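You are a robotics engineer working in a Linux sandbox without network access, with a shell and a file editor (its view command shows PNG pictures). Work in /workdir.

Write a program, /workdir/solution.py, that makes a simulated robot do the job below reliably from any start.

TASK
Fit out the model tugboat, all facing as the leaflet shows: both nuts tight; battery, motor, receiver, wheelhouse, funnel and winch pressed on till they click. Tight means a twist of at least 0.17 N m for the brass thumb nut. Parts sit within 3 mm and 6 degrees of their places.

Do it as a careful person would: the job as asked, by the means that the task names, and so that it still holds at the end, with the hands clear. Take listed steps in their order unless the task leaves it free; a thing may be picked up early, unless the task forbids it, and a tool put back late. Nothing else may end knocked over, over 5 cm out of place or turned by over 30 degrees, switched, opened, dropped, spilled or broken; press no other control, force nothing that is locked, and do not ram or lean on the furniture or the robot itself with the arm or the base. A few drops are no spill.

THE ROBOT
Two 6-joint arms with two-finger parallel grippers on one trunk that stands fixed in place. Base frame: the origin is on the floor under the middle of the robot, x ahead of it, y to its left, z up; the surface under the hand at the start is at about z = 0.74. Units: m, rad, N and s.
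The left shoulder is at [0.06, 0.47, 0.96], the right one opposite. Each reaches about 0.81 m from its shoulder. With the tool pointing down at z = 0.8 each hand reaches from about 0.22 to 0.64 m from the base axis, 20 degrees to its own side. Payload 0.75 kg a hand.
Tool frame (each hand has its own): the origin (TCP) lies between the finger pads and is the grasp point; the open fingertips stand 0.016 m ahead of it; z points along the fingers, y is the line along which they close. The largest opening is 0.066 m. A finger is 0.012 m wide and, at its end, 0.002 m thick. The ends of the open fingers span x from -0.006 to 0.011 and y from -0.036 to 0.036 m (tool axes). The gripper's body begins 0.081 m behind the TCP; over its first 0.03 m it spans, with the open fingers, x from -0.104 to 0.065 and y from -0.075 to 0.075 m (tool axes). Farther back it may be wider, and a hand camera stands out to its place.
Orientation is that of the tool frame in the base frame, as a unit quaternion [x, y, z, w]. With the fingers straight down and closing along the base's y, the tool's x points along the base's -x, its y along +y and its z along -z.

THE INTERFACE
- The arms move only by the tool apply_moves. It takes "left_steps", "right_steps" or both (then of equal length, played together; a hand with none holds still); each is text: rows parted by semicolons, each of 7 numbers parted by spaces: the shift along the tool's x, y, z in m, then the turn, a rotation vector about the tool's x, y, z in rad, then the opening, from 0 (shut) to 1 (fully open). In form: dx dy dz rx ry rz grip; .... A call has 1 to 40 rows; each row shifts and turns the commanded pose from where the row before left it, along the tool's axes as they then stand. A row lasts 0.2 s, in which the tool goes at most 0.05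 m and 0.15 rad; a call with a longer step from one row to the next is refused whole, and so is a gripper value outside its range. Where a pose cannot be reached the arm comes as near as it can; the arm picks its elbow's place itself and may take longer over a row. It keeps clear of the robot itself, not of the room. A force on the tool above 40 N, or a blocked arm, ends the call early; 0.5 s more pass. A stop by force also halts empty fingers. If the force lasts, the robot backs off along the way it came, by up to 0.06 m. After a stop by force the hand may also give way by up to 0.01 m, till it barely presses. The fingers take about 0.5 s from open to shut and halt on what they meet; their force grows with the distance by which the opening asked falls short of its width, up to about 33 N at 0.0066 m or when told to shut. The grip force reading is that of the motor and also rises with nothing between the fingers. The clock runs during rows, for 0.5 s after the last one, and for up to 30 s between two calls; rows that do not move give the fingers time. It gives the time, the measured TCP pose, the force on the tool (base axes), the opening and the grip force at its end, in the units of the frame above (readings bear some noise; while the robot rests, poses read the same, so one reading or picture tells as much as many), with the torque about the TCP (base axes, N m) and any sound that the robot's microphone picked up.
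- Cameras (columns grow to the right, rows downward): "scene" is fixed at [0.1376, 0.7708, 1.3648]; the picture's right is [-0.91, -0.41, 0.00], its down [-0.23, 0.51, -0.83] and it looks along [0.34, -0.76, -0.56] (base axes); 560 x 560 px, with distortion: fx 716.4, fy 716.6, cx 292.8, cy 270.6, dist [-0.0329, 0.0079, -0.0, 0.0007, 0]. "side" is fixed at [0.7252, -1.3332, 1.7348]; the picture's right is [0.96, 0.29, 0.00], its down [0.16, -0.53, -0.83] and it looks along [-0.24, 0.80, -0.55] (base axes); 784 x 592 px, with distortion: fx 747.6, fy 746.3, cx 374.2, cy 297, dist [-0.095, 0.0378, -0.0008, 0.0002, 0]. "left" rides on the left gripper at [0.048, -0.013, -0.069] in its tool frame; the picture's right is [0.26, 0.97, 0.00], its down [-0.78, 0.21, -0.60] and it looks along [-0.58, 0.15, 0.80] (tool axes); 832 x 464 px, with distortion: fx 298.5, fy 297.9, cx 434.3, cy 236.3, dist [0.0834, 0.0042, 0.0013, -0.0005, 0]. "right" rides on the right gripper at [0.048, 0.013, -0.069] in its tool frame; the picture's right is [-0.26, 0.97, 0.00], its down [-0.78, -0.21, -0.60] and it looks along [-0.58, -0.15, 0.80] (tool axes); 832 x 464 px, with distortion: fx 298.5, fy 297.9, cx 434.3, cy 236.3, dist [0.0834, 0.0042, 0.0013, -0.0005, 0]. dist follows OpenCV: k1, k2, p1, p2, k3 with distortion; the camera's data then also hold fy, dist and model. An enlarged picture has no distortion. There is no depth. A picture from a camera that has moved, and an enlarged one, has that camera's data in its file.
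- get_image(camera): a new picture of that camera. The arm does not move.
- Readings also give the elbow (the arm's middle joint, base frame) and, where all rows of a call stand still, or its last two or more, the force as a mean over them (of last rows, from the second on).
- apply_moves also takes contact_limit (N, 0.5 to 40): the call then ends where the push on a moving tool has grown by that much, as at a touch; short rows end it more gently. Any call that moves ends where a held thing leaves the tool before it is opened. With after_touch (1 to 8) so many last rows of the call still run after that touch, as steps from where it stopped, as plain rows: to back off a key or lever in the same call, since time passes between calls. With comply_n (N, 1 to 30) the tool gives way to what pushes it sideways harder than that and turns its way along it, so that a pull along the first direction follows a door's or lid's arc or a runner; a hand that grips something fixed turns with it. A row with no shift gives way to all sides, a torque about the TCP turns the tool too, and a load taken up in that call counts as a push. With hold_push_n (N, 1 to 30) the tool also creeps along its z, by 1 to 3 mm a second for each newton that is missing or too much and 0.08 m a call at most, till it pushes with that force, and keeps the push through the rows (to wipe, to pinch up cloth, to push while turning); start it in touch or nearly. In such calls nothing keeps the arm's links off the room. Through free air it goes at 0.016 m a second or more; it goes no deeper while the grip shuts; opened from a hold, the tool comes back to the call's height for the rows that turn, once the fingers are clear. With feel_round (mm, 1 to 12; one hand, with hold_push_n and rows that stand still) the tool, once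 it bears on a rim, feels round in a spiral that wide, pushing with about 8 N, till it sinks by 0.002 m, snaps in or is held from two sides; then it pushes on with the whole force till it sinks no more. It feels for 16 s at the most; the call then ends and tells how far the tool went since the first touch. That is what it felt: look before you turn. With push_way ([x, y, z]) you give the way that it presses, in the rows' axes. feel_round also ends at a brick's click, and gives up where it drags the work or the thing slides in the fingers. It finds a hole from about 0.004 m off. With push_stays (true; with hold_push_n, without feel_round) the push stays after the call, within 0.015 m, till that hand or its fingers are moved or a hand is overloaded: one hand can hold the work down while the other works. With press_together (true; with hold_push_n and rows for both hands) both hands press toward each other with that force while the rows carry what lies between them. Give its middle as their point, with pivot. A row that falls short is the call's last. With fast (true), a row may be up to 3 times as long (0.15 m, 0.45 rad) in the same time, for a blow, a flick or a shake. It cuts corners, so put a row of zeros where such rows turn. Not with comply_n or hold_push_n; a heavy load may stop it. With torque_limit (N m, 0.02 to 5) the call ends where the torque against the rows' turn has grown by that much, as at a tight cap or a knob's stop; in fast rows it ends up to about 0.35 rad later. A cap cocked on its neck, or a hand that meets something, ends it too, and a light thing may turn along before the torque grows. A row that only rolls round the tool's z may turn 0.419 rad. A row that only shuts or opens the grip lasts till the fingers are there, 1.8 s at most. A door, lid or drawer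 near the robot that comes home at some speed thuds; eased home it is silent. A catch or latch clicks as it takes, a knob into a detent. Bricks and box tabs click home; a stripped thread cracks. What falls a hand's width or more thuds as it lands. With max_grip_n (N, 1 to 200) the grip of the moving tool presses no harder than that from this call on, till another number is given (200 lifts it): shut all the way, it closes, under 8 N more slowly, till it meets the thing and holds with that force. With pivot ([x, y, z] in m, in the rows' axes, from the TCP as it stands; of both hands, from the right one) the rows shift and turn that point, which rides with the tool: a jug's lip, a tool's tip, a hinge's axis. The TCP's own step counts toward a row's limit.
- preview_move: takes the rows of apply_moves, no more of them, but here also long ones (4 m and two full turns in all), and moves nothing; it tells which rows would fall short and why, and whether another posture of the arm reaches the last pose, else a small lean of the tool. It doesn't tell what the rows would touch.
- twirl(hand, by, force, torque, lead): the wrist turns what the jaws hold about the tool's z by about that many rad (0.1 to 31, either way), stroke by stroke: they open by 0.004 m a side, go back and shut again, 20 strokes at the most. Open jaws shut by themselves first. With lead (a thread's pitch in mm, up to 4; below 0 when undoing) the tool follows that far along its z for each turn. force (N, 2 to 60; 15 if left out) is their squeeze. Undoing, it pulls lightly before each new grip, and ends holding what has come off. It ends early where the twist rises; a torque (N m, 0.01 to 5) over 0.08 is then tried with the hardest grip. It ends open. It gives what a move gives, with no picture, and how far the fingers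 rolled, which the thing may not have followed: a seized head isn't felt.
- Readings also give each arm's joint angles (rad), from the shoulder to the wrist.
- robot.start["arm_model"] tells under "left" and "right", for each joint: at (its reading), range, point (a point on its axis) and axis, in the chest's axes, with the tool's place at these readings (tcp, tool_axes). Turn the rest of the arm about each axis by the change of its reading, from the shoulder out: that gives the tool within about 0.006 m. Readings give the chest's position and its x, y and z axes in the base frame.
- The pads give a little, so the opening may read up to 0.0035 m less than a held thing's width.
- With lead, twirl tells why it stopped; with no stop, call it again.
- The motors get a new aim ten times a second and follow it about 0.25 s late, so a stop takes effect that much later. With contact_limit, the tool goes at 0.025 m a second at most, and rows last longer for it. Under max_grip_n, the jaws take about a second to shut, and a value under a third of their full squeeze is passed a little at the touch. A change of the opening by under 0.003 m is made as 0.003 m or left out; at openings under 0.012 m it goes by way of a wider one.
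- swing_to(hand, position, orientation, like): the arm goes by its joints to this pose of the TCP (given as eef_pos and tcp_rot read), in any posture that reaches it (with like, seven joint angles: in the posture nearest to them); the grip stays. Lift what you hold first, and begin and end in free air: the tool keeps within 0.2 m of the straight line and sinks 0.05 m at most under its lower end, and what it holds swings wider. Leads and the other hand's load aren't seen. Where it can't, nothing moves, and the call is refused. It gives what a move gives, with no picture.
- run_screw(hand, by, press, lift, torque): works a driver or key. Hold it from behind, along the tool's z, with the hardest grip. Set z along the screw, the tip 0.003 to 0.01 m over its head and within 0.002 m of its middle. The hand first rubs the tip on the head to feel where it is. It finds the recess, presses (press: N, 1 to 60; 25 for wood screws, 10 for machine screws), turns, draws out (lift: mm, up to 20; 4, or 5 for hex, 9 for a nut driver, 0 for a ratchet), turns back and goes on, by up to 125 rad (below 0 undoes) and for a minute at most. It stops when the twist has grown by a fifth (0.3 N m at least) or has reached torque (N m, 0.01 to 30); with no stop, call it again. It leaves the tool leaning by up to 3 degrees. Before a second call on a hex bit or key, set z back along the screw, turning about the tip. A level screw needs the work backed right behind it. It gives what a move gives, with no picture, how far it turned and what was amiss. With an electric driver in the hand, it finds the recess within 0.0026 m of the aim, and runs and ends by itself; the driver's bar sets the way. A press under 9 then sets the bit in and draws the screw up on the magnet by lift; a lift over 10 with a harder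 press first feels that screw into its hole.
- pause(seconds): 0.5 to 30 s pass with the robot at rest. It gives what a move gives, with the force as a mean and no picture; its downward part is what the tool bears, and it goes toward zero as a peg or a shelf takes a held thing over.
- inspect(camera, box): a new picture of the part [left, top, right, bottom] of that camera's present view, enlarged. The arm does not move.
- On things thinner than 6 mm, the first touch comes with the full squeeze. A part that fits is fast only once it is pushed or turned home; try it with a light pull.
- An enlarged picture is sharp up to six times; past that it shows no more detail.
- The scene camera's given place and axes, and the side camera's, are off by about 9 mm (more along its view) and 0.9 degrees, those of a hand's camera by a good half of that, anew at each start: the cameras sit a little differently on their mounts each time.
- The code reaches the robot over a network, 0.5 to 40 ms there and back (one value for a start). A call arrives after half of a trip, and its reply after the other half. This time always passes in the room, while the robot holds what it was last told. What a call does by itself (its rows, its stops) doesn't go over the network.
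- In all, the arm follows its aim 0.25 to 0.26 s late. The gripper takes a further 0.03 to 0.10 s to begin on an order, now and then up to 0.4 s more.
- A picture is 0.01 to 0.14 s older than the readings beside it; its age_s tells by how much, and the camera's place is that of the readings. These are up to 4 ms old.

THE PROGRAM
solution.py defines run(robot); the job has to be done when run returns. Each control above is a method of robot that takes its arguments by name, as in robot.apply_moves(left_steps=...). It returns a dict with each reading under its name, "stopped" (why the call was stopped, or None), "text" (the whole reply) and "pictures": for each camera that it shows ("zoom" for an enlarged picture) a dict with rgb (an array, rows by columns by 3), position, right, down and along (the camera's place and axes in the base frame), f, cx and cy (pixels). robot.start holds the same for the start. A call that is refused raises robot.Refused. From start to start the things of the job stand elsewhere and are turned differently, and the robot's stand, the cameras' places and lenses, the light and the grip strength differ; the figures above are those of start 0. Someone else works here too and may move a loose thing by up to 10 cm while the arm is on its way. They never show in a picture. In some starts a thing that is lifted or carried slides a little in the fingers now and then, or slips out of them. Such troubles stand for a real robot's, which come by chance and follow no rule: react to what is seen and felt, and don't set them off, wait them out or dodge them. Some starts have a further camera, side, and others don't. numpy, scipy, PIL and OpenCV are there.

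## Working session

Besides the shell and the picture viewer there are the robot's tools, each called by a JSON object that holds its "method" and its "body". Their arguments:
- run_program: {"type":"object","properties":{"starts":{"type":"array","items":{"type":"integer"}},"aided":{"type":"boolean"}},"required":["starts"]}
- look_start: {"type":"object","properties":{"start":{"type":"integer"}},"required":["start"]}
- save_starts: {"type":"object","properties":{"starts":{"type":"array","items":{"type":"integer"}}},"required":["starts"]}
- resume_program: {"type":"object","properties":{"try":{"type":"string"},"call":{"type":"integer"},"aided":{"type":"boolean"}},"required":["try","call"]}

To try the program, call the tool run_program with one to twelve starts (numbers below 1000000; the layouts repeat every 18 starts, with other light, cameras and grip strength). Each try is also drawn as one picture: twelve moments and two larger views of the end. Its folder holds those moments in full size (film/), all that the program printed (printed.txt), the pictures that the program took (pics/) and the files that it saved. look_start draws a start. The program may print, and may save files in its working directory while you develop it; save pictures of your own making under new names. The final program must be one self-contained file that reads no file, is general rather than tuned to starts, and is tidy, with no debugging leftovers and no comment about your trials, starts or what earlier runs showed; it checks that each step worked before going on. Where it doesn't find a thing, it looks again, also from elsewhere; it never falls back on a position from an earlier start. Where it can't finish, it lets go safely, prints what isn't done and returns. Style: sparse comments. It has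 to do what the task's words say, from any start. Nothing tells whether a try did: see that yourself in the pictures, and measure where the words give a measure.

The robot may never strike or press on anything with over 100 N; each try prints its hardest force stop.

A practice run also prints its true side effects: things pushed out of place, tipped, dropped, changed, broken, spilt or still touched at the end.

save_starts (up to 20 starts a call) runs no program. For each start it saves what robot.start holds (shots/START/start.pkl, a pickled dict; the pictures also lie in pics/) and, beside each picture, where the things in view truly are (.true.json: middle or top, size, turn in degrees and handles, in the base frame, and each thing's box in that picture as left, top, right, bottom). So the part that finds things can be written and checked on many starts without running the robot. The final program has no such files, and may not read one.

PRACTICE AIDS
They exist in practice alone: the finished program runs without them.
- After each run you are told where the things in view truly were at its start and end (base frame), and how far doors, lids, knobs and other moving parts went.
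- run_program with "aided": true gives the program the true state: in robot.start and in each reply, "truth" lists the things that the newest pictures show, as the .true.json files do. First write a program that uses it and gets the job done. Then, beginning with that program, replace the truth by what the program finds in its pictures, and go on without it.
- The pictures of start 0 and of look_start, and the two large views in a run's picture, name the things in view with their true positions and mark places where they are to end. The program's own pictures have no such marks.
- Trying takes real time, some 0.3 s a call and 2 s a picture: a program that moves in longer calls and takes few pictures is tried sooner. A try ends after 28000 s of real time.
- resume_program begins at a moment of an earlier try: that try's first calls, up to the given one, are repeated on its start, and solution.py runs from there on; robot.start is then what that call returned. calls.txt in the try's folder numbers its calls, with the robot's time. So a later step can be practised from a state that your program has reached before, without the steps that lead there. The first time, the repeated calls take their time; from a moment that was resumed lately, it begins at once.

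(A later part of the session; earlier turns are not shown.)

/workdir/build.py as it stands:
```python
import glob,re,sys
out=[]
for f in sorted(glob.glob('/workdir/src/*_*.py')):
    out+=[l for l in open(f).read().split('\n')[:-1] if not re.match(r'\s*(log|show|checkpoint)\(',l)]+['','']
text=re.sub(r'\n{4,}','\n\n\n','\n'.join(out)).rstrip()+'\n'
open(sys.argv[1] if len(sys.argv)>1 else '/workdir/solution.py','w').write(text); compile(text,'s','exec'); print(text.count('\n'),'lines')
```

```bash
cd /workdir; cat src/m_job.py src/z_run.py; cat src/l_hands.py
```

```text
# ---------------------------------------------------------------- the job

NEAR = 0.372
ALL_SEATS = np.array([raised(seat, kind.height / 2) for kind in KINDS for seat in kind.seats])


class Job(Hands):
    def ease(self, T):
        """By how much the hardest seat of a hull at T is within reach from straight above."""
        tools = np.array([upright(p) for p in (T @ ALL_SEATS)[:, :3, 3]])
        return np.max([arm.chain.slack(raised(tools, 0.05)) for arm in self.arms], 0).min()

    def free_way(self, *ignored):
        """How the hull can be drawn toward the robot."""
        planner = self.planner(self.hull)
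        planner.others = [other for other in planner.others if other not in ignored]
        steps = np.arange(0, max(self.hull.T[0, 3] - NEAR, 0) + MM, 4 * MM)
        spare = planner.spare(planner.footprints(np.array([shift(-d, 0, 0) @ laid(self.hull.T) for d in steps])))
        free = np.logical_and.accumulate(spare >= np.clip(spare[0] - MM, MM, 9 * MM))
        return np.array([-steps[free].max(initial=0), 0, 0])

    def clear_deck(self):
        """Lays the loose deck along the table's edge."""
        planner, T = self.planner(self.deck), laid(self.deck.T)
        square = yaw_of(T) + wrap(2 * (yaw_of(self.hull.T) - yaw_of(T))) / 2
        poses = np.array([flat((x, T[1, 3] + y, TABLE), yaw) for x in np.arange(0.243, T[0, 3], 0.005)
                          for y in np.arange(-0.06, 0.061, 0.02) for yaw in (yaw_of(T), square)]).reshape(-1, 4, 4)
        poses = poses[planner.spare(planner.footprints(poses)) > 5 * MM] if len(poses) else poses
        front = np.array([apply(S, DECK.model.points)[:, 0].max() for S in (T, *poses)])
        if front.min() < front[0] - 0.01:
            arm, grasp, place = planner.to_table(poses, 150 * front[1:] + 10 * np.abs(poses[:, 1, 3] - T[1, 3]))
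            if self.approach(arm, self.deck, grasp):
                self.take(arm, self.deck, grasp, planner)
                self.lift(arm)
                self.set_down(arm, place)
                self.see_lying(arm.picture(), self.deck)

    def make_room(self, thing):
        """Draws the hull into easy reach, as far as the other things let it; tells whether it tried to."""
        handle = self.hull if self.deck.seat is None else self.deck
        easy = self.ease(self.hull.T) > (0.012 if handle is self.hull else 0.002)
        perched = handle is self.hull and self.deck.T[2, 3] > TABLE + 0.01
        if perched or easy and handle.done and not thing.give:
            return False
        way = self.free_way()
        short = handle is self.hull and self.ease(shift(*way) @ self.hull.T) < 0.012
        if short and self.free_way(self.deck)[0] < way[0] - 0.012:
            self.clear_deck()
            way = self.free_way()
        if norm(way) < (0.03 if easy else 0.01):
            return False
        log('room', np.round(way, 3), round(self.ease(self.hull.T), 3), round(self.ease(shift(*way) @ self.hull.T), 3))
        planner = self.planner(handle)
        arm, grasp, _ = planner.to_table((shift(*way) @ handle.T)[None], np.zeros(1))
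        if self.approach(arm, handle, grasp):
            self.take(arm, handle, grasp, planner)
            self.drag(arm, way)
            self.let_go(arm)
            self.hull.done = True
            if handle is self.deck and not any(other.started for other in self.things):
                handle.done, handle.tries, handle.home = False, 0, handle.T
            else:
                self.see_boat(arm.picture(), NUDGED * 4)
        return True

    def choose(self, kind, seat):
        """Of the parts of a kind that are left, the one that lies most toward this seat's end or side."""
        left = [thing for thing in self.things if thing.kind is kind and not thing.done]
        toward = self.hull.T[:3, :3] @ (seat - np.mean(kind.seats, 0))[:3, 3]
        return max(left, key=lambda thing: thing.T[:3, 3] @ toward)

    def advance(self, thing, seat):
        """Takes a part one move nearer to its seat."""
        planner = self.planner(thing)
        arm, grasp = planner.toward(laid(self.hull.T) @ seat)
        if thing.kind is DECK and thing.T[2, 3] < TABLE + 0.01:
            self.use(arm)
            arm.opening = FULL_OPEN
            arm.travel(raised(self.hull.T @ seat @ grasp.T, 0.04))
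            self.see_boat(arm.picture())
        if not self.approach(arm, thing, grasp):
            return
        self.take(arm, thing, grasp, planner)
        if thing.ungauged and grasp.width < 0.02 and not grasp.skew:
            return self.gauge(arm)
        self.lift(arm)
        turn, place = planner.next_place(arm, self.hull.T @ seat)
        if turn is None:
            return self.set_down(arm, place)
        seat = seat @ turn
        for _ in range(3):
            self.hover(arm, seat)
            checkpoint(self, 'over', thing, seat, arm)
            if self.insert(arm, seat):
                self.press(arm, (14, 22, 27) if thing.kind.clicks else (4,))
                thing.seat, thing.arm, thing.tool = seat, arm, inv(self.hull.T) @ arm.T
                thing.done = arm.snapped and thing.kind.clicks
                self.let_go(arm)
                if thing.kind is DECK:
                    self.move_boat(laid(thing.T @ inv(seat)))
                return
            arm.rise(0.04)
        thing.fallen = True
        raise Trouble('it does not go in')

    def fasten(self, thing):
        """Checks a part that was set in, and presses or screws it home. One that sits badly counts as loose again."""
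        arm, kind = thing.arm, thing.kind
        self.use(arm)
        arm.opening = max(arm.opening, 0.034)
        over = raised(self.hull.T @ thing.tool, 0.045)
        if norm(gap(over, arm.T)[:3]) > 0.02:
            arm.travel(over)
        thing.tries += 1
        placed = thing.started or self.inspect_seat(arm.picture(), thing)
        if kind.clicks:
            self.press_from_above(thing)
            thing.done = arm.snapped
        elif kind is not NUT:
            thing.done = placed or self.inspect_seat(self.look_at(thing.middle), thing) or thing.tries > 2
        elif placed or thing.tries > 2:
            thing.started = True
            return self.tighten(thing)
        if not thing.done:
            thing.seat, thing.fallen = None, True

    def free_hands(self):
        for arm in self.arms:
            if arm.held and arm.held.seat is None:
                self.set_down(arm, arm.held.home)
            elif arm.held:
                self.let_go(arm)

    def pending(self):
        """The seats that are still to be filled, in the leaflet's order: (kind, number) pairs."""
        done = [thing.kind for thing in self.things if thing.done]
        return [(kind, k) for kind in KINDS for k in range(done.count(kind), len(kind.seats))]

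    def take_step(self, thing, seat):
        self.attempt = None
        self.free_hands()
        if any(arm.jolted for arm in self.arms):
            self.arms[0].jolted = self.arms[1].jolted = False
            self.see_after_knock()
        for other in self.things:
            if other.lost and (other is thing or other.kind not in SMALL):
                self.find_again(other)
        if thing.seat is not None:
            self.fasten(thing)
        elif not self.make_room(thing):
            self.advance(thing, seat)

    def fit(self, kind, number):
        """Works on a seat for as long as it is the next one."""
        thing, why = self.choose(kind, kind.seats[number]), 'it does not go in'
        while self.pending()[:1] == [(kind, number)]:
            thing.steps += 1
            if thing.steps > 36 or thing.give > 3:
                raise Trouble(f'the {kind.name} could not be fitted: {why}')
            try:
                self.take_step(thing, kind.seats[number])
            except Trouble as trouble:
                log(type(trouble).__name__.upper(), trouble)
                why = str(trouble)
                if isinstance(trouble, Lost):
                    trouble.thing.lost = True
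                    trouble.thing.fallen |= trouble.thing.kind in SMALL
                elif isinstance(trouble, Stuck):
                    thing.give += 1.5
                elif self.attempt:
                    self.attempt[0].shunned += self.attempt[1:]
        self.hull.missed = self.deck.missed = ()
        self.move_boat(self.hull.T)

    def prepare(self):
        views = self.survey()
        self.calibrate(views)
        self.find_parts(views)

    def withdraw(self):
        """Lets go of what is held and takes both hands clear."""
        for _ in range(3):
            with contextlib.suppress(Trouble, self.robot.Refused):
                self.free_hands()
                for arm in self.arms:
                    self.park(arm)
                return


def run(robot):
    job = Job(robot)
    try:
        job.prepare()
        while job.pending():
            job.fit(*job.pending()[0])
    except Exception as trouble:
        print('Stopped:', trouble)
    job.withdraw()
    left = [kind.name for kind, _ in job.pending()]
    print('Not fitted: ' + ', '.join(left) if left else 'The tugboat is fitted out.')


# ---------------------------------------------------------------- taking and placing

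NUDGED = spread(4, 4, 0.7, 0.2, 0.2, 1.5)
GRIPPED = spread(0.7, 0.7, 0.2, 0.6, 0.6, 1)
SLID = spread(3, 3, 3, 5, 5, 5)
SEATED = spread(1.5, 1.5, 1.5, 2, 2, 2)
ON_STUD = spread(0.6, 0.6, 3, 0.5, 0.5, 0.1)
AROUND = level(np.indices((16, 16)).reshape(2, -1).T - 7.5, 0) * 2 * MM
TWIST = 0.25


def overlap(thing, tool):
    """How far the fingertips reach down past a thing's top."""
    return thing.top - apply(tool, TIP)[2] + 5 * MM * abs(tool[2, 0])


class Hands(Scene):
    def planner(self, thing):
        return Planner(self.arms, self.table, thing, self.others(thing))

    def move_boat(self, T):
        for thing in self.things:
            if thing.seat is not None:
                thing.T = T @ thing.seat

    def see_large(self, view, thing, cov):
        """The pose of the hull or deck. Its sides still match after a move along them, so its ends must match too."""
        found = self.locate(view, thing, cov)
        if found.support < 0.36 or found.lengthwise < 0.24 / (1 + len(thing.missed)):
            thing.missed += (thing.middle,)
            raise Lost(thing if thing.seat is None else self.hull)
        return camera(view) @ found.T

    def see_boat(self, view, cov=NUDGED):
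        self.move_boat(laid(self.hull.T))
        base = self.hull if self.deck.seat is None else self.deck
        self.move_boat(self.see_large(view, base, cov) @ inv(base.seat))

    def see_after_knock(self):
        self.see_boat(self.look_at(raised(self.hull.T, RIM_Z * MM)[:3, 3]), NUDGED * 4)
        if self.deck.seat is None:
            self.see_lying(self.look_at(self.deck.middle), self.deck)

    def see_lying(self, view, thing):
        if thing.seat is not None:
            self.see_boat(view)
        elif thing.kind is DECK:
            thing.T = rested(thing.T)
            thing.T = self.see_large(view, thing, NUDGED if thing.T[2, 3] < TABLE + MM else PERCHED)
        else:
            find_ground(view, self.others())
            score, T = self.seek(thing, [view], thing.middle + AROUND, 12 if thing.fallen else 3)
            if score < (0.5 if thing.fallen else 0.4):
                thing.missed += (thing.middle,)
                raise Lost(thing)
            thing.T = T

    def find_part(self, thing, views, spot, radius):
        others = self.others(thing)
        for view in views:
            find_ground(view, others)
        P = plan_grid(CELL)
        share, seen = clutter_map(views, others)
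        boat = clearance([self.hull, self.deck], P + UP * 2 * MM) < 0.02
        odd = (share > 0.55) & (seen > 0.02) & (clearance(others, P + UP * 2 * MM) > 4 * MM)
        sought = (norm(P - spot) < radius) & (self.table.edge > 0) & (self.table.other > 0)
        spots = P[(boat | broad(odd, 0.009)) & sought]
        for _ in range(2 if len(spots) else 0):
            score, T = self.seek(thing, views, spots, 14)
            if score < 0.5:
                break
            spot, close = apply(T, thing.kind.middle), []
            for _ in range(2):
                close.append(self.look_at(spot, close, enlarged=True))
            score, T = self.seek(thing, close, spot + AROUND, 14)
            show(self, close[-1], 'close', [Thing(thing.kind, T)], 1)
            if score > 0.62:
                return T
            thing.missed += (spot,)

    def find_boat(self, thing, views):
        """The pose of the hull or the loose deck; a fallen deck may lie on the hull."""
        base = self.deck if self.deck.seat is not None else thing
        pattern, height = (DECK_PATTERN, PLATE_Z) if base is self.deck else (HULL_PATTERN, RIM_Z)
        feet = [base.seat[2, 3]] if base.seat is not None else [0, 0.04, 0.088] if base.fallen else [0]
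        found, view, _ = max((self.search(base.kind, pattern, views, height * MM, foot) for foot in feet),
                             key=lambda result: result[0].support + result[0].lengthwise)
        log('again', found.support, found.lengthwise, found.count)
        if found.support > 0.45 and found.lengthwise > 0.24:
            return camera(view) @ found.T @ inv(np.eye(4) if base.seat is None else base.seat)

    def find_again(self, thing):
        """Looks for a thing round the place where it was last known, then over the whole table."""
        spot, views = laid(thing.T)[:3, 3], []
        for radius in (0.11, 0.2, 1.0):
            if radius < 1:
                for _ in range(2):
                    views.append(self.look_at(spot, views))
            else:
                views += self.survey()
                self.look_behind_hull(views)
            T = self.find_part(thing, views, spot, radius) if thing.kind in SMALL else self.find_boat(thing, views)
            if T is not None:
                thing.T, thing.lost = T, False
                return self.move_boat(self.hull.T)
        raise Stuck(f'the {thing.kind.name} is not to be found')

    def see_held(self, view):
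        """Measures how the held part sits in the fingers."""
        arm, thing = view.arm, view.arm.held
        mount = arm.calibration.mount
        firm, slid = (settle(thing.model, [view], inv(mount) @ grip, cov, self.in_sight(view, thing))
                      for grip, cov in ((arm.first_grip, GRIPPED), (arm.grip, SLID)))
        log('held', thing.kind.name, round(firm.support, 2), firm.count, fm(gap(arm.first_grip, mount @ firm.T)), 'slid', round(slid.support, 2), slid.count, fm(gap(arm.first_grip, mount @ slid.T)))
        arm.grip = mount @ firm.T
        if slid.support > firm.support + 0.07:
            arm.grip = arm.first_grip = mount @ slid.T
        thing.T = arm.T @ arm.grip

    def approach(self, arm, thing, grasp):
        """Hovers over a thing; False if it turns out to lie otherwise than was planned for."""
        self.use(arm)
        planned, goal = thing.T, levelled(thing.T @ grasp.T)
        self.attempt = thing, (arm, goal)
        over, lifts = raised(goal, overlap(thing, goal) + 25 * MM), np.arange(0, 0.1, 0.01)
        arm.opening = min(grasp.opening + 16 * MM, FULL_OPEN)
        tight = self.planner(thing).room(np.array([raised(over, lift) for lift in lifts]), arm.opening) < 8 * MM
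        extra = (lifts[tight] + 0.01).max(initial=0)
        arm.travel(raised(over, extra))
        if extra:
            arm.opening = grasp.opening
            arm.lower(over, grasp.point, 2 * MM, extra)
        view = arm.picture()
        self.see_lying(view, thing)
        show(self, view, 'lying', [thing])
        thing.T = min(thing.T @ thing.kind.turns, key=lambda T: norm(gap(planned, T)[3:]))
        off = gap(planned, thing.T)
        return norm(off[:3]) < 9 * MM and norm(off[3:]) < 14 * DEG

    def take(self, arm, thing, grasp, planner):
        goal = levelled(thing.T @ grasp.T)
        arm.opening = planner.widest(goal, grasp.opening)
        arm.lower(goal, grasp.point, 1.8 * MM, overlap(thing, goal))
        if (goal - arm.T)[2, 3] > 2 * MM:
            arm.rise(0.01)
            arm.lower(goal, grasp.point, 1.8 * MM)
        there = norm(((goal - arm.T) @ grasp.point)[:3, 3]) < 8 * MM
        if there:
            arm.open(0)
        log('shut', arm.width, grasp.width, fm(gap(goal, arm.T)))
        if not there or abs(arm.width + MM - grasp.width) > 3.5 * MM:
            empty = arm.width < 3 * MM and thing.kind in SMALL
            arm.open(grasp.opening)
            arm.rise(0.05)
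            if empty:
                thing.missed += (thing.middle,)
                raise Lost(thing)
            raise Trouble(f'the fingers missed the {thing.kind.name}')
        grip = inv(arm.T) @ thing.T
        R = turn_onto(grip[:3, :3] @ grasp.square[:3, 1], (0, 1, 0)) @ grip[:3, :3]
        arm.grip = arm.first_grip = pose(R, apply(grip, grasp.contact) * [1, 0, 1] - R @ grasp.contact)
        arm.held, arm.grasp = thing, grasp
        thing.fallen = thing.tumbled or thing.ungauged
        if thing.kind is not DECK or thing.T[2, 3] < TABLE + 0.01:
            thing.home = thing.T

    def gauge(self, arm):
        """Tells by its width how the bar in the fingers lies."""
        bar, broad_side_up = arm.held, arm.width > 14.2 * MM
        self.let_go(arm)
        bar.T, bar.fallen = bar.T @ BAR.rests[ON_SIDE * broad_side_up], False

    def lift(self, arm):
        arm.rise(0.03)
        view = arm.picture()
        self.see_held(view)
        show(self, view, 'held', [arm.held])

    def carry(self, arm, T):
        arm.travel(T @ inv(arm.grip), functools.partial(self.planner(arm.held).heights, arm), 0.022)

    def let_go(self, arm):
        arm.relax()
        thing, arm.held = arm.held, None
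        thing.T = arm.T @ arm.grip
        arm.open(FULL_OPEN if thing.kind is DECK else self.planner(thing).widest(arm.T, arm.grasp.width + 2 * GAP))
        arm.rise(0.05)

    def set_down(self, arm, T):
        self.carry(arm, raised(T, 0.025))
        arm.lower(raised(T, 2 * MM) @ inv(arm.grip), arm.grip, 3 * MM)
        arm.push(2, rest=4)
        log('set', fm(gap(T, arm.T @ arm.grip)), arm.force)
        thing = arm.held
        self.let_go(arm)
        thing.give, thing.missed = 0.0, ()
        if thing.kind in SMALL:
            rest, T = thing.settled()
            thing.T = T @ thing.kind.rests[rest]
            thing.fallen &= not (thing.kind is BAR and thing.tumbled)

    def drag(self, arm, way):
        """Slides the boat over the table, easing the hull's weight or bearing down on the loose-lying deck."""
        start, by_deck = arm.T, arm.held is self.deck
        if not by_deck:
            arm.play([arm.unstick()], rest=0)
        for share in np.minimum(np.arange(1, norm(way) / 0.025 + 4) * 0.025 / norm(way), 1):
            left = (shift(*way * share) @ start - arm.T)[:3, 3] * [1, 1, 0.5]
            log('   drag', np.round(left / MM, 1), arm.force)
            if arm.halted or left @ way < 6 * MM * norm(way) and share == 1:
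                break
            aims = line(arm.aim, shift(*left * (0.7 if share == 1 else 1)) @ arm.aim, 0.006)
            arm.push(3, aims) if by_deck else arm.play(aims)
        T = laid(arm.T @ arm.grip @ inv(arm.held.seat))
        for thing in self.things:
            if thing.middle[2] > TABLE + FLOOR_Z * MM:
                thing.T = T @ inv(self.hull.T) @ thing.T
        self.move_boat(T)

    def hover(self, arm, seat):
        """Carries the held part to just over its seat, and measures both."""
        kind = arm.held.kind
        heights = [kind.depth + 14 * MM]
        if seat[2, 3] < RIM_Z * MM:
            heights.insert(0, (STUD_TOP + 10) * MM - seat[2, 3])
        for height in heights:
            if height is heights[0]:
                self.carry(arm, raised(self.hull.T @ seat, height))
            else:
                arm.descend(raised(self.hull.T @ seat, height) @ inv(arm.grip))
            view = arm.picture()
            self.see_held(view)
            if kind is not DECK:
                self.see_boat(view)
            show(self, view, 'hover', [arm.held, self.hull if self.deck.seat is None else self.deck])

    def insert(self, arm, seat):
        """Sets the held part onto its seat, feeling for it if need be; tells whether it sank in."""
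        kind, goal = arm.held.kind, self.hull.T @ seat
        sunk = kind.perch + min((kind.depth - kind.perch) / 2, 4 * MM)

        def on_rim():
            log('at', fm(gap(goal, arm.held.T)), arm.force)
            return gap(goal, arm.held.T)[2] > sunk and not arm.snapped

        arm.snapped = False
        arm.lower(raised(goal, kind.depth + 2 * MM) @ inv(arm.grip), arm.grip, 0.6 * MM)
        for force in (3, 5):
            arm.push(force, rest=5)
            if not on_rim():
                break
        if on_rim() or arm.held.tries:
            arm.push(5, feel_round=4)
        return not on_rim()

    def press(self, arm, forces=(14, 22, 27)):
        for force in forces:
            if not arm.snapped:
                arm.push(force, rest=6)
                log('pressed', force, np.round(arm.T[:3, 3] / MM, 1), arm.force)
        arm.push(2, rest=5)

    def press_from_above(self, thing):
        """Presses a part home with the shut fingertips."""
        arm = thing.arm
        goal = pose(self.hull.T[:3, :3] @ thing.tool[:3, :3], apply(thing.T, thing.kind.crown)) @ shift(*-TIP)
        arm.opening, arm.snapped = 0, False
        arm.travel(raised(goal, 0.025), lambda way: 0)
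        arm.lower(raised(goal, 3 * MM), shift(*TIP), 1.5 * MM)
        self.press(arm, (4, 14, 22, 27, 30))
        arm.rise(0.05)
        arm.open(0.04)

    def grip_nut(self, nut, roll):
        """Takes a new grip on a nut on its stud; tells how high it stands."""
        arm = nut.arm
        arm.open(0.034)
        if arm.T[2, 3] < nut.T[2, 3] + 0.022:
            arm.rise(0.012)
        arm.roll(roll - arm.q[5])
        view = arm.picture()
        self.see_boat(view)
        nut.T = raised(nut.T, 4 * MM)
        found = self.locate(view, nut, ON_STUD)
        seat = self.hull.T @ nut.seat
        height = np.clip(gap(seat, camera(view) @ found.T)[2], 0, NUT.depth)
        nut.T = raised(seat, height)
        arm.lower(plumb(arm.T, apply(nut.T, UP * (TIP[2] + 8 * MM))), np.eye(4), 1.4 * MM)
        arm.open(0)
        log('nut', round(height / MM, 1), 'width', arm.width, np.round(apply(inv(arm.T), seat[:3, 3]) / MM, 1))
        if abs(arm.width - 0.024) > 2 * MM:
            gone = arm.width < 0.02 and found.support < 0.3
            arm.open(0.034)
            if gone:
                nut.seat, nut.started = None, False
                raise Lost(nut)
            raise Trouble('the fingers missed the thumb nut')
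        return height

    def tighten(self, nut):
        """Runs a nut down stroke by stroke. The last turns are short, as slipping pads walk off it."""
        arm, snug = nut.arm, False
        for _ in range(20):
            height = self.grip_nut(nut, np.clip(arm.q[5], -2.3, 2.3) if snug else -2.77)
            if not snug:
                snug = not arm.roll(5.55, torque_limit=0.13)
                continue
            arm.roll(0.4, torque_limit=TWIST)
            twist = -np.dot(arm.reply[arm.side + '_torque'], arm.read[:3, 2])
            log('TIGHT', arm.reply['stopped'], round(twist, 3))
            snug = twist > 0.09
            if 'torque' in str(arm.reply['stopped']) or twist > TWIST:
                nut.done, snug = height < 3.5 * MM, False
                if nut.done:
                    break
                arm.roll(-2.7 - arm.q[5])
        arm.open(0.034)
        arm.rise(0.05)

    def inspect_deck(self, view):
        """The deck lies level on the rim only with both studs through it, and then it shows where the hull is."""
        seat = self.deck.T = self.hull.T @ self.deck.seat
        found = self.locate(view, self.deck, SLID)
        self.deck.T = camera(view) @ found.T
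        show(self, view, 'seated', [self.deck])
        off = gap(seat, self.deck.T)
        down = found.support > 0.4 and found.lengthwise > 0.2 and abs(off[2]) < 3 * MM and norm(off[3:5]) < 1.5 * DEG
        if down:
            self.move_boat(laid(self.deck.T @ inv(self.deck.seat)))
        return down

    def inspect_seat(self, view, thing):
        """Whether the part lies as one that is set in should."""
        if thing.kind is DECK:
            return self.inspect_deck(view)
        self.see_boat(view)
        seat = thing.T = raised(self.hull.T @ thing.seat, thing.kind.perch)
        snug, free = (self.locate(view, thing, cov) for cov in (STILL / 4, SEATED))
        thing.T = camera(view) @ free.T
        show(self, view, 'seated', [thing, self.hull])
        off = gap(seat, thing.T)
        near = norm(off[:3]) < 3 * MM and norm(off[3:]) < 6 * DEG
        return free.support > 0.25 and (near or snug.support > free.support - 0.05)
```

```bash
cd /workdir; python3 build.py; awk 'length>120' solution.py | wc -l; grep -nE "log\(|show\(|checkpoint|open\(['\"]|pickle|import " solution.py | grep -v "arm.open\|self.open" | head -20; python3 -m pyflakes solution.py 2>&1 | head; cp solution.py sol_048.py; du -sh runs; df -h /workdir | tail -1
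```

```text
2422 lines
0
1:import contextlib
2:import copy
3:import functools
4:import itertools
6:import cv2
7:import numpy as np
8:from scipy.spatial import ConvexHull
9:from scipy.spatial.transform import Rotation
153:            tones.append(np.log(np.outer(0.72 + 0.28 * self.facets[-1][:, 2], colour) + 24))
254:        return cv2.GaussianBlur(np.log(self.rgb.astype(np.float32) + 24), (0, 0), sigma)
278:    tone, normal = np.tile(np.log(np.add(TABLE_GREY, 24)), (len(X), 1)), np.zeros((len(X), 3))
1199:    ground = np.median(sample(tone, uv[shown]), 0) if shown.sum() > 20 else np.log(np.add(TABLE_GREY, 24))
1296:        tone = model.tones[face] - np.log(np.add(TABLE_GREY, 24))
1391:    uv, index, grey = view.project(X), index.reshape(X.shape[:2]), np.log(np.add(TABLE_GREY, 24))
python3.13: No module named pyflakes
8.0G	runs
/dev/vda        252G   10G   72G  13% /
```

{"method": "run_program", "body": {"starts": [90,96,106,107,91,92,93,94]}}

```text
start 90: the program ran to its end; ended at 1629 s after 802 calls; force stops 0; side effects: none; picture: runs/048_start90/film.png
truly, at the start (base frame, m): open tugboat hull middle [0.473, 0.038, 0.788], turned -96.0 degrees; green tugboat deck middle [0.31, 0.04, 0.754], turned -94.0 degrees; blue rudder servo middle [0.564, -0.174, 0.754], turned 40.0 degrees; ballast bar middle [0.611, -0.144, 0.748], turned -109.0 degrees; ballast bar middle [0.428, -0.24, 0.748], turned 72.0 degrees; yellow battery pack middle [0.284, 0.266, 0.754], turned 176.0 degrees; drive motor middle [0.604, 0.227, 0.755], turned 147.0 degrees; red radio receiver middle [0.525, 0.272, 0.748], turned 34.0 degrees; brass thumb nut middle [0.47, -0.18, 0.748], turned 79.0 degrees; brass thumb nut middle [0.254, -0.175, 0.748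], turned 144.0 degrees; white wheelhouse middle [0.377, 0.323, 0.762], turned -44.0 degrees; orange funnel middle [0.591, -0.271, 0.761], turned 119.0 degrees; towing winch middle [0.536, -0.233, 0.753], turned 12.0 degrees; capstan drum middle [0.443, -0.39, 0.778], turned -90.0 degrees; planked capstan base middle [0.453, -0.55, 0.798], turned -90.0 degrees
truly, at the end (base frame, m): open tugboat hull middle [0.381, 0.047, 0.788], turned -90.0 degrees; green tugboat deck middle [0.381, 0.048, 0.836], turned -89.0 degrees; blue rudder servo middle [0.402, -0.052, 0.792], turned -90.0 degrees; ballast bar middle [0.415, 0.071, 0.786], turned 90.0 degrees; yellow battery pack middle [0.381, 0.08, 0.793], turned -90.0 degrees; drive motor middle [0.381, -0.001, 0.793], turned -90.0 degrees; red radio receiver middle [0.381, 0.134, 0.786], turned 90.0 degrees; brass thumb nut middle [0.382, -0.082, 0.834], turned 134.0 degrees; brass thumb nut middle [0.38, 0.168, 0.834], turned 73.0 degrees; white wheelhouse middle [0.381, 0.094, 0.866], turned -89.0 degrees; orange funnel middle [0.381, 0.04, 0.865], turned -151.0 degrees; towing winch middle [0.382, -0.006, 0.857], turned 91.0 degrees; brass crown nut middle [0.313, -0.58, 0.748], turned 90.0 degrees; capstan drum middle [0.443, -0.39, 0.778], turned -90.0 degrees; planked capstan base middle [0.453, -0.55, 0.798], turned -90.0 degrees; capstan bar middle [0.348, -0.775, 0.757], turned -88.0 degrees
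The tugboat is fitted out.

start 96: the program ran to its end; ended at 1438 s after 465 calls; force stops 33, the hardest at 59 N; side effects: none; picture: runs/048_start96/film.png
truly, at the start (base frame, m): open tugboat hull middle [0.451, 0.183, 0.788], turned 89.0 degrees; green tugboat deck middle [0.301, 0.186, 0.754], turned -92.0 degrees; blue rudder servo middle [0.563, -0.081, 0.754], turned 61.0 degrees; ballast bar middle [0.462, -0.142, 0.748], turned 9.0 degrees; ballast bar middle [0.541, -0.025, 0.748], turned 56.0 degrees; yellow battery pack middle [0.618, 0.174, 0.754], turned 78.0 degrees; drive motor middle [0.569, 0.258, 0.755], turned 30.0 degrees; red radio receiver middle [0.648, 0.427, 0.748], turned -126.0 degrees; brass thumb nut middle [0.502, -0.239, 0.748], turned 6.0 degrees; brass thumb nut middle [0.583, 0.115, 0.748], turned 172.0 degrees; white wheelhouse middle [0.273, 0.436, 0.762], turned -95.0 degrees; orange funnel middle [0.604, -0.011, 0.761], turned 98.0 degrees; towing winch middle [0.365, -0.076, 0.753], turned 96.0 degrees; capstan drum middle [0.443, -0.29, 0.778], turned -90.0 degrees
truly, at the end (base frame, m): open tugboat hull middle [0.451, 0.183, 0.788], turned 89.0 degrees; green tugboat deck middle [0.301, 0.186, 0.754], turned -92.0 degrees; blue rudder servo middle [0.563, -0.081, 0.754], turned 61.0 degrees; ballast bar middle [0.417, 0.159, 0.786], turned -91.0 degrees; ballast bar middle [0.485, 0.159, 0.786], turned 90.0 degrees; yellow battery pack middle [0.618, 0.174, 0.754], turned 78.0 degrees; drive motor middle [0.569, 0.258, 0.755], turned 30.0 degrees; red radio receiver middle [0.648, 0.427, 0.748], turned -126.0 degrees; brass thumb nut middle [0.502, -0.239, 0.748], turned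 6.0 degrees; brass thumb nut middle [0.583, 0.115, 0.748], turned 172.0 degrees; white wheelhouse middle [0.273, 0.436, 0.762], turned -95.0 degrees; orange funnel middle [0.604, -0.011, 0.761], turned 98.0 degrees; towing winch middle [0.365, -0.076, 0.753], turned 96.0 degrees; brass crown nut middle [0.313, -0.48, 0.748], turned 90.0 degrees; planked capstan base middle [0.453, -0.45, 0.798], turned -90.0 degrees; capstan bar middle [0.348, -0.675, 0.757], turned -88.0 degrees
Stopped: the battery could not be fitted: the hand is held up on its way
Not fitted: battery, motor, servo, receiver, deck, thumb nut, thumb nut, wheelhouse, funnel, winch

start 106: the program ran to its end; ended at 878 s after 365 calls; force stops 0; side effects: none; picture: runs/048_start106/film.png
truly, at the start (base frame, m): open tugboat hull middle [0.509, -0.023, 0.788], turned -91.0 degrees; green tugboat deck middle [0.325, 0.039, 0.754], turned 92.0 degrees; blue rudder servo middle [0.46, -0.27, 0.754], turned -174.0 degrees; ballast bar middle [0.63, -0.098, 0.748], turned 98.0 degrees; ballast bar middle [0.502, -0.244, 0.748], turned -86.0 degrees; yellow battery pack middle [0.441, 0.226, 0.754], turned 13.0 degrees; drive motor middle [0.279, 0.238, 0.755], turned -6.0 degrees; red radio receiver middle [0.529, 0.225, 0.748], turned 74.0 degrees; brass thumb nut middle [0.348, -0.25, 0.748], turned 59.0 degrees; brass thumb nut middle [0.25, -0.187, 0.748], turned 144.0 degrees; white wheelhouse middle [0.665, 0.195, 0.762], turned -117.0 degrees; orange funnel middle [0.425, -0.383, 0.761], turned -72.0 degrees; towing winch middle [0.291, -0.303, 0.753], turned 40.0 degrees; capstan drum middle [0.443, -0.49, 0.778], turned -90.0 degrees
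truly, at the end (base frame, m): open tugboat hull middle [0.378, -0.023, 0.788], turned -91.0 degrees; green tugboat deck middle [0.252, 0.018, 0.754], turned 89.0 degrees; blue rudder servo middle [0.46, -0.27, 0.754], turned -174.0 degrees; ballast bar middle [0.413, 0.0, 0.786], turned 88.0 degrees; ballast bar middle [0.344, 0.001, 0.786], turned -91.0 degrees; yellow battery pack middle [0.379, 0.009, 0.793], turned -92.0 degrees; drive motor middle [0.279, 0.238, 0.755], turned -6.0 degrees; red radio receiver middle [0.529, 0.225, 0.748], turned 74.0 degrees; brass thumb nut middle [0.348, -0.25, 0.748], turned 59.0 degrees; brass thumb nut middle [0.25, -0.187, 0.748], turned 144.0 degrees; white wheelhouse middle [0.665, 0.195, 0.762], turned -117.0 degrees; orange funnel middle [0.425, -0.383, 0.761], turned -72.0 degrees; towing winch middle [0.291, -0.303, 0.753], turned 40.0 degrees; capstan drum middle [0.443, -0.49, 0.778], turned -90.0 degrees; brass crown nut middle [0.313, -0.68, 0.748], turned 90.0 degrees; planked capstan base middle [0.453, -0.65, 0.798], turned -90.0 degrees
Stopped: the motor could not be fitted: the motor is not to be found
Not fitted: motor, servo, receiver, deck, thumb nut, thumb nut, wheelhouse, funnel, winch

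start 107: the program ran to its end; ended at 1568 s after 771 calls; force stops 0; side effects: none; picture: runs/048_start107/film.png
truly, at the start (base frame, m): open tugboat hull middle [0.461, 0.14, 0.788], turned -86.0 degrees; green tugboat deck middle [0.3, 0.094, 0.754], turned -85.0 degrees; blue rudder servo middle [0.363, -0.226, 0.754], turned 63.0 degrees; ballast bar middle [0.586, -0.179, 0.748], turned -128.0 degrees; ballast bar middle [0.607, 0.091, 0.748], turned 147.0 degrees; yellow battery pack middle [0.587, 0.367, 0.754], turned -84.0 degrees; drive motor middle [0.613, 0.17, 0.755], turned -121.0 degrees; red radio receiver middle [0.309, 0.293, 0.748], turned -81.0 degrees; brass thumb nut middle [0.478, -0.065, 0.748], turned 47.0 degrees; brass thumb nut middle [0.464, -0.119, 0.748], turned -35.0 degrees; white wheelhouse middle [0.4, 0.357, 0.762], turned -160.0 degrees; orange funnel middle [0.318, -0.104, 0.761], turned -176.0 degrees; towing winch middle [0.552, -0.115, 0.753], turned -138.0 degrees; capstan drum middle [0.443, -0.34, 0.778], turned -90.0 degrees
truly, at the end (base frame, m): open tugboat hull middle [0.387, 0.151, 0.788], turned -80.0 degrees; green tugboat deck middle [0.387, 0.15, 0.836], turned -80.0 degrees; blue rudder servo middle [0.423, 0.056, 0.792], turned -80.0 degrees; ballast bar middle [0.349, 0.168, 0.786], turned 100.0 degrees; ballast bar middle [0.416, 0.18, 0.786], turned 100.0 degrees; yellow battery pack middle [0.381, 0.183, 0.793], turned -81.0 degrees; drive motor middle [0.394, 0.103, 0.793], turned -80.0 degrees; red radio receiver middle [0.372, 0.236, 0.786], turned -81.0 degrees; brass thumb nut middle [0.367, 0.27, 0.834], turned 80.0 degrees; brass thumb nut middle [0.408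, 0.023, 0.834], turned -8.0 degrees; white wheelhouse middle [0.379, 0.196, 0.866], turned -80.0 degrees; orange funnel middle [0.388, 0.143, 0.865], turned -7.0 degrees; towing winch middle [0.396, 0.097, 0.857], turned -80.0 degrees; brass crown nut middle [0.313, -0.53, 0.748], turned 90.0 degrees; planked capstan base middle [0.453, -0.5, 0.798], turned -90.0 degrees; capstan drum middle [0.443, -0.34, 0.778], turned -90.0 degrees
The tugboat is fitted out.

start 91: the program ran to its end; ended at 1676 s after 818 calls; force stops 0; side effects: none; picture: runs/048_start91/film.png
truly, at the start (base frame, m): open tugboat hull middle [0.462, 0.078, 0.788], turned -91.0 degrees; green tugboat deck middle [0.281, 0.068, 0.754], turned -91.0 degrees; blue rudder servo middle [0.715, -0.284, 0.754], turned -17.0 degrees; ballast bar middle [0.569, 0.021, 0.748], turned 86.0 degrees; ballast bar middle [0.585, -0.12, 0.748], turned -122.0 degrees; yellow battery pack middle [0.33, 0.319, 0.754], turned 71.0 degrees; drive motor middle [0.439, 0.293, 0.755], turned -103.0 degrees; red radio receiver middle [0.611, 0.111, 0.748], turned 9.0 degrees; brass thumb nut middle [0.627, -0.216, 0.748], turned -80.0 degrees; brass thumb nut middle [0.362, -0.268, 0.748], turned -23.0 degrees; white wheelhouse middle [0.572, 0.319, 0.762], turned 18.0 degrees; orange funnel middle [0.409, -0.175, 0.761], turned -108.0 degrees; towing winch middle [0.54, -0.221, 0.753], turned 11.0 degrees; capstan drum middle [0.443, -0.39, 0.778], turned -90.0 degrees
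truly, at the end (base frame, m): open tugboat hull middle [0.376, 0.092, 0.788], turned -84.0 degrees; green tugboat deck middle [0.376, 0.092, 0.836], turned -84.0 degrees; blue rudder servo middle [0.406, -0.005, 0.792], turned -84.0 degrees; ballast bar middle [0.34, 0.112, 0.786], turned 96.0 degrees; ballast bar middle [0.407, 0.119, 0.786], turned -84.0 degrees; yellow battery pack middle [0.372, 0.125, 0.793], turned -84.0 degrees; drive motor middle [0.381, 0.045, 0.793], turned -84.0 degrees; red radio receiver middle [0.367, 0.178, 0.786], turned 96.0 degrees; brass thumb nut middle [0.363, 0.212, 0.834], turned 44.0 degrees; brass thumb nut middle [0.389, -0.037, 0.834], turned 38.0 degrees; white wheelhouse middle [0.371, 0.138, 0.866], turned -84.0 degrees; orange funnel middle [0.377, 0.085, 0.865], turned -104.0 degrees; towing winch middle [0.382, 0.039, 0.857], turned 96.0 degrees; brass crown nut middle [0.313, -0.58, 0.748], turned 90.0 degrees; capstan drum middle [0.443, -0.39, 0.778], turned -90.0 degrees; planked capstan base middle [0.453, -0.55, 0.798], turned -90.0 degrees
The tugboat is fitted out.

start 92: the program ran to its end; ended at 1553 s after 758 calls; force stops 0; side effects: none; picture: runs/048_start92/film.png
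truly, at the start (base frame, m): open tugboat hull middle [0.519, 0.167, 0.788], turned -88.0 degrees; green tugboat deck middle [0.357, 0.16, 0.754], turned -88.0 degrees; blue rudder servo middle [0.523, -0.207, 0.754], turned -27.0 degrees; ballast bar middle [0.591, -0.237, 0.748], turned -35.0 degrees; ballast bar middle [0.63, 0.138, 0.748], turned 61.0 degrees; yellow battery pack middle [0.614, 0.387, 0.754], turned -76.0 degrees; drive motor middle [0.49, 0.41, 0.755], turned -5.0 degrees; red radio receiver middle [0.659, 0.219, 0.748], turned 153.0 degrees; brass thumb nut middle [0.663, -0.062, 0.748], turned -127.0 degrees; brass thumb nut middle [0.405, -0.086, 0.748], turned -17.0 degrees; white wheelhouse middle [0.348, 0.406, 0.762], turned 153.0 degrees; orange funnel middle [0.641, 0.078, 0.761], turned -70.0 degrees; towing winch middle [0.383, -0.238, 0.753], turned -173.0 degrees; capstan drum middle [0.493, -0.29, 0.778], turned -90.0 degrees
truly, at the end (base frame, m): open tugboat hull middle [0.369, 0.173, 0.788], turned -82.0 degrees; green tugboat deck middle [0.37, 0.172, 0.836], turned -82.0 degrees; blue rudder servo middle [0.403, 0.077, 0.792], turned -82.0 degrees; ballast bar middle [0.333, 0.191, 0.786], turned 98.0 degrees; ballast bar middle [0.4, 0.2, 0.786], turned 98.0 degrees; yellow battery pack middle [0.365, 0.205, 0.793], turned -82.0 degrees; drive motor middle [0.376, 0.125, 0.793], turned -82.0 degrees; red radio receiver middle [0.357, 0.258, 0.786], turned -82.0 degrees; brass thumb nut middle [0.387, 0.044, 0.834], turned 51.0 degrees; brass thumb nut middle [0.353, 0.292, 0.834], turned 14.0 degrees; white wheelhouse middle [0.363, 0.219, 0.866], turned -82.0 degrees; orange funnel middle [0.371, 0.165, 0.865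], turned 58.0 degrees; towing winch middle [0.377, 0.119, 0.857], turned -82.0 degrees; brass crown nut middle [0.363, -0.48, 0.748], turned 90.0 degrees; capstan bar middle [0.398, -0.675, 0.757], turned -88.0 degrees; capstan bar middle [0.44, -0.675, 0.757], turned -93.0 degrees
The tugboat is fitted out.

start 93: the program ran to its end; ended at 1467 s after 719 calls; force stops 0; side effects: none; picture: runs/048_start93/film.png
truly, at the start (base frame, m): open tugboat hull middle [0.468, 0.161, 0.788], turned -90.0 degrees; green tugboat deck middle [0.299, 0.108, 0.754], turned 85.0 degrees; blue rudder servo middle [0.638, 0.065, 0.754], turned -110.0 degrees; ballast bar middle [0.412, -0.048, 0.748], turned -86.0 degrees; ballast bar middle [0.632, -0.06, 0.748], turned 33.0 degrees; yellow battery pack middle [0.531, 0.362, 0.754], turned 7.0 degrees; drive motor middle [0.569, 0.27, 0.755], turned -96.0 degrees; red radio receiver middle [0.593, 0.02, 0.748], turned -72.0 degrees; brass thumb nut middle [0.527, -0.199, 0.748], turned -48.0 degrees; brass thumb nut middle [0.322, -0.16, 0.748], turned 84.0 degrees; white wheelhouse middle [0.319, 0.332, 0.762], turned -64.0 degrees; orange funnel middle [0.501, -0.112, 0.761], turned 6.0 degrees; towing winch middle [0.459, -0.038, 0.753], turned 62.0 degrees; capstan drum middle [0.443, -0.29, 0.778], turned -90.0 degrees; planked capstan base middle [0.453, -0.45, 0.798], turned -90.0 degrees
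truly, at the end (base frame, m): open tugboat hull middle [0.373, 0.162, 0.788], turned -86.0 degrees; green tugboat deck middle [0.373, 0.162, 0.836], turned -86.0 degrees; blue rudder servo middle [0.4, 0.064, 0.792], turned -86.0 degrees; ballast bar middle [0.338, 0.184, 0.786], turned 94.0 degrees; ballast bar middle [0.406, 0.188, 0.786], turned 94.0 degrees; yellow battery pack middle [0.371, 0.195, 0.793], turned -86.0 degrees; drive motor middle [0.376, 0.114, 0.793], turned -86.0 degrees; red radio receiver middle [0.367, 0.249, 0.786], turned 94.0 degrees; brass thumb nut middle [0.382, 0.033, 0.834], turned -38.0 degrees; brass thumb nut middle [0.365, 0.283, 0.834], turned 96.0 degrees; white wheelhouse middle [0.37, 0.208, 0.866], turned -86.0 degrees; orange funnel middle [0.374, 0.154, 0.865], turned -101.0 degrees; towing winch middle [0.377, 0.108, 0.857], turned 94.0 degrees; brass crown nut middle [0.313, -0.48, 0.748], turned 90.0 degrees; planked capstan base middle [0.453, -0.45, 0.798], turned -90.0 degrees; capstan bar middle [0.348, -0.675, 0.757], turned -88.0 degrees
The tugboat is fitted out.

start 94: the program ran to its end; ended at 1535 s after 752 calls; force stops 0; side effects: none; picture: runs/048_start94/film.png
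truly, at the start (base frame, m): open tugboat hull middle [0.483, 0.145, 0.788], turned -89.0 degrees; green tugboat deck middle [0.314, 0.12, 0.754], turned -96.0 degrees; blue rudder servo middle [0.577, -0.003, 0.754], turned -99.0 degrees; ballast bar middle [0.495, -0.08, 0.748], turned -131.0 degrees; ballast bar middle [0.59, 0.07, 0.748], turned -133.0 degrees; yellow battery pack middle [0.485, 0.38, 0.754], turned -109.0 degrees; drive motor middle [0.591, 0.203, 0.755], turned 117.0 degrees; red radio receiver middle [0.422, 0.349, 0.748], turned 94.0 degrees; brass thumb nut middle [0.307, -0.163, 0.748], turned -49.0 degrees; brass thumb nut middle [0.592, -0.123, 0.748], turned 141.0 degrees; white wheelhouse middle [0.299, 0.364, 0.762], turned -95.0 degrees; orange funnel middle [0.591, -0.066, 0.761], turned -119.0 degrees; towing winch middle [0.567, -0.244, 0.753], turned -166.0 degrees; capstan drum middle [0.443, -0.29, 0.778], turned -90.0 degrees
truly, at the end (base frame, m): open tugboat hull middle [0.379, 0.149, 0.788], turned -86.0 degrees; green tugboat deck middle [0.38, 0.148, 0.836], turned -86.0 degrees; blue rudder servo middle [0.406, 0.05, 0.792], turned -86.0 degrees; ballast bar middle [0.344, 0.17, 0.786], turned 94.0 degrees; ballast bar middle [0.412, 0.174, 0.786], turned -87.0 degrees; drive motor middle [0.382, 0.101, 0.793], turned -87.0 degrees; red radio receiver middle [0.374, 0.235, 0.786], turned -86.0 degrees; brass thumb nut middle [0.388, 0.019, 0.834], turned -69.0 degrees; brass thumb nut middle [0.372, 0.269, 0.834], turned -176.0 degrees; white wheelhouse middle [0.377, 0.194, 0.866], turned -86.0 degrees; orange funnel middle [0.38, 0.14, 0.865], turned 134.0 degrees; towing winch middle [0.383, 0.094, 0.857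], turned -86.0 degrees; brass crown nut middle [0.313, -0.48, 0.748], turned 90.0 degrees; planked capstan base middle [0.453, -0.45, 0.798], turned -90.0 degrees; capstan bar middle [0.348, -0.675, 0.757], turned -88.0 degrees; capstan bar middle [0.39, -0.675, 0.757], turned -93.0 degrees
The tugboat is fitted out.
```

```bash
cd /workdir; cat runs/048_start96/printed.txt | head; sed -n 150,260p runs/048_start96/calls.txt | cut -c1-220; ls runs/048_start96 runs/048_start96/film
```

```text
Stopped: the battery could not be fitted: the hand is held up on its way
Not fitted: battery, motor, servo, receiver, deck, thumb nut, thumb nut, wheelhouse, funnel, winch
150 350.7 s apply_moves
151 352.2 s apply_moves
152 352.2 s get_image
153 354.6 s apply_moves
154 354.6 s get_image
155 356.5 s apply_moves
156 357.6 s apply_moves
157 358.8 s apply_moves
158 360.3 s apply_moves
159 362.0 s apply_moves
160 363.5 s apply_moves
161 364.9 s apply_moves
162 367.0 s apply_moves
163 367.0 s get_image
164 374.1 s apply_moves
165 374.9 s swing_to
166 383.4 s apply_moves
167 384.2 s apply_moves
168 390.5 s apply_moves
169 390.5 s get_image
170 403.4 s apply_moves
171 405.0 s apply_moves
172 405.8 s swing_to
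173 412.1 s apply_moves
174 416.3 s apply_moves
175 416.3 s get_image
176 419.6 s apply_moves
177 419.7 s get_image
178 428.7 s apply_moves
179 436.3 s apply_moves
180 437.9 s apply_moves
181 438.6 s swing_to
182 445.0 s apply_moves
183 449.1 s apply_moves
184 449.1 s get_image
185 452.6 s apply_moves
186 452.6 s get_image
187 461.9 s apply_moves
188 469.2 s apply_moves
189 470.8 s apply_moves
190 471.6 s swing_to
191 477.9 s apply_moves
192 482.1 s apply_moves
193 482.1 s get_image
194 485.5 s apply_moves
195 485.5 s get_image
196 494.5 s apply_moves
197 501.9 s apply_moves
198 503.5 s apply_moves
199 504.2 s swing_to
200 510.6 s apply_moves
201 514.7 s apply_moves
202 514.7 s get_image
203 518.2 s apply_moves
204 518.2 s get_image
205 527.3 s apply_moves
206 534.9 s apply_moves
207 536.5 s apply_moves
208 537.3 s swing_to
209 543.6 s apply_moves
210 547.8 s apply_moves
211 547.8 s get_image
212 551.3 s apply_moves
213 551.3 s get_image
214 560.4 s apply_moves
215 568.0 s apply_moves
216 569.6 s apply_moves
217 570.3 s swing_to
218 576.7 s apply_moves
219 580.8 s apply_moves
220 580.8 s get_image
221 584.4 s apply_moves
222 584.4 s get_image
223 593.2 s apply_moves
224 600.8 s apply_moves
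225 602.4 s apply_moves
226 603.1 s swing_to
227 609.5 s apply_moves
228 613.7 s apply_moves
229 613.7 s get_image
230 617.4 s apply_moves
231 617.4 s get_image
232 626.7 s apply_moves
233 634.3 s apply_moves
234 635.9 s apply_moves
235 636.6 s swing_to
236 643.0 s apply_moves
237 647.1 s apply_moves
238 647.1 s get_image
239 650.8 s apply_moves
240 650.8 s get_image
241 660.0 s apply_moves
242 666.1 s apply_moves
243 667.7 s apply_moves
244 668.5 s swing_to
245 673.4 s apply_moves
246 677.6 s apply_moves
247 677.6 s get_image
248 681.1 s apply_moves
249 681.1 s get_image
250 690.3 s apply_moves
251 697.8 s apply_moves
252 699.4 s apply_moves
253 700.1 s swing_to
254 706.5 s apply_moves
255 710.6 s apply_moves
256 710.6 s get_image
257 714.3 s apply_moves
258 714.3 s get_image
259 723.7 s apply_moves
260 730.4 s apply_moves
runs/048_start96:
calls.txt
film
film.png
pics
printed.txt
solution.py

runs/048_start96/film:
00_0s.png
01_41s.png
02_68s.png
03_159s.png
04_253s.png
05_351s.png
06_453s.png
07_634s.png
08_884s.png
09_1153s.png
10_1282s.png
11_1438s.png
```

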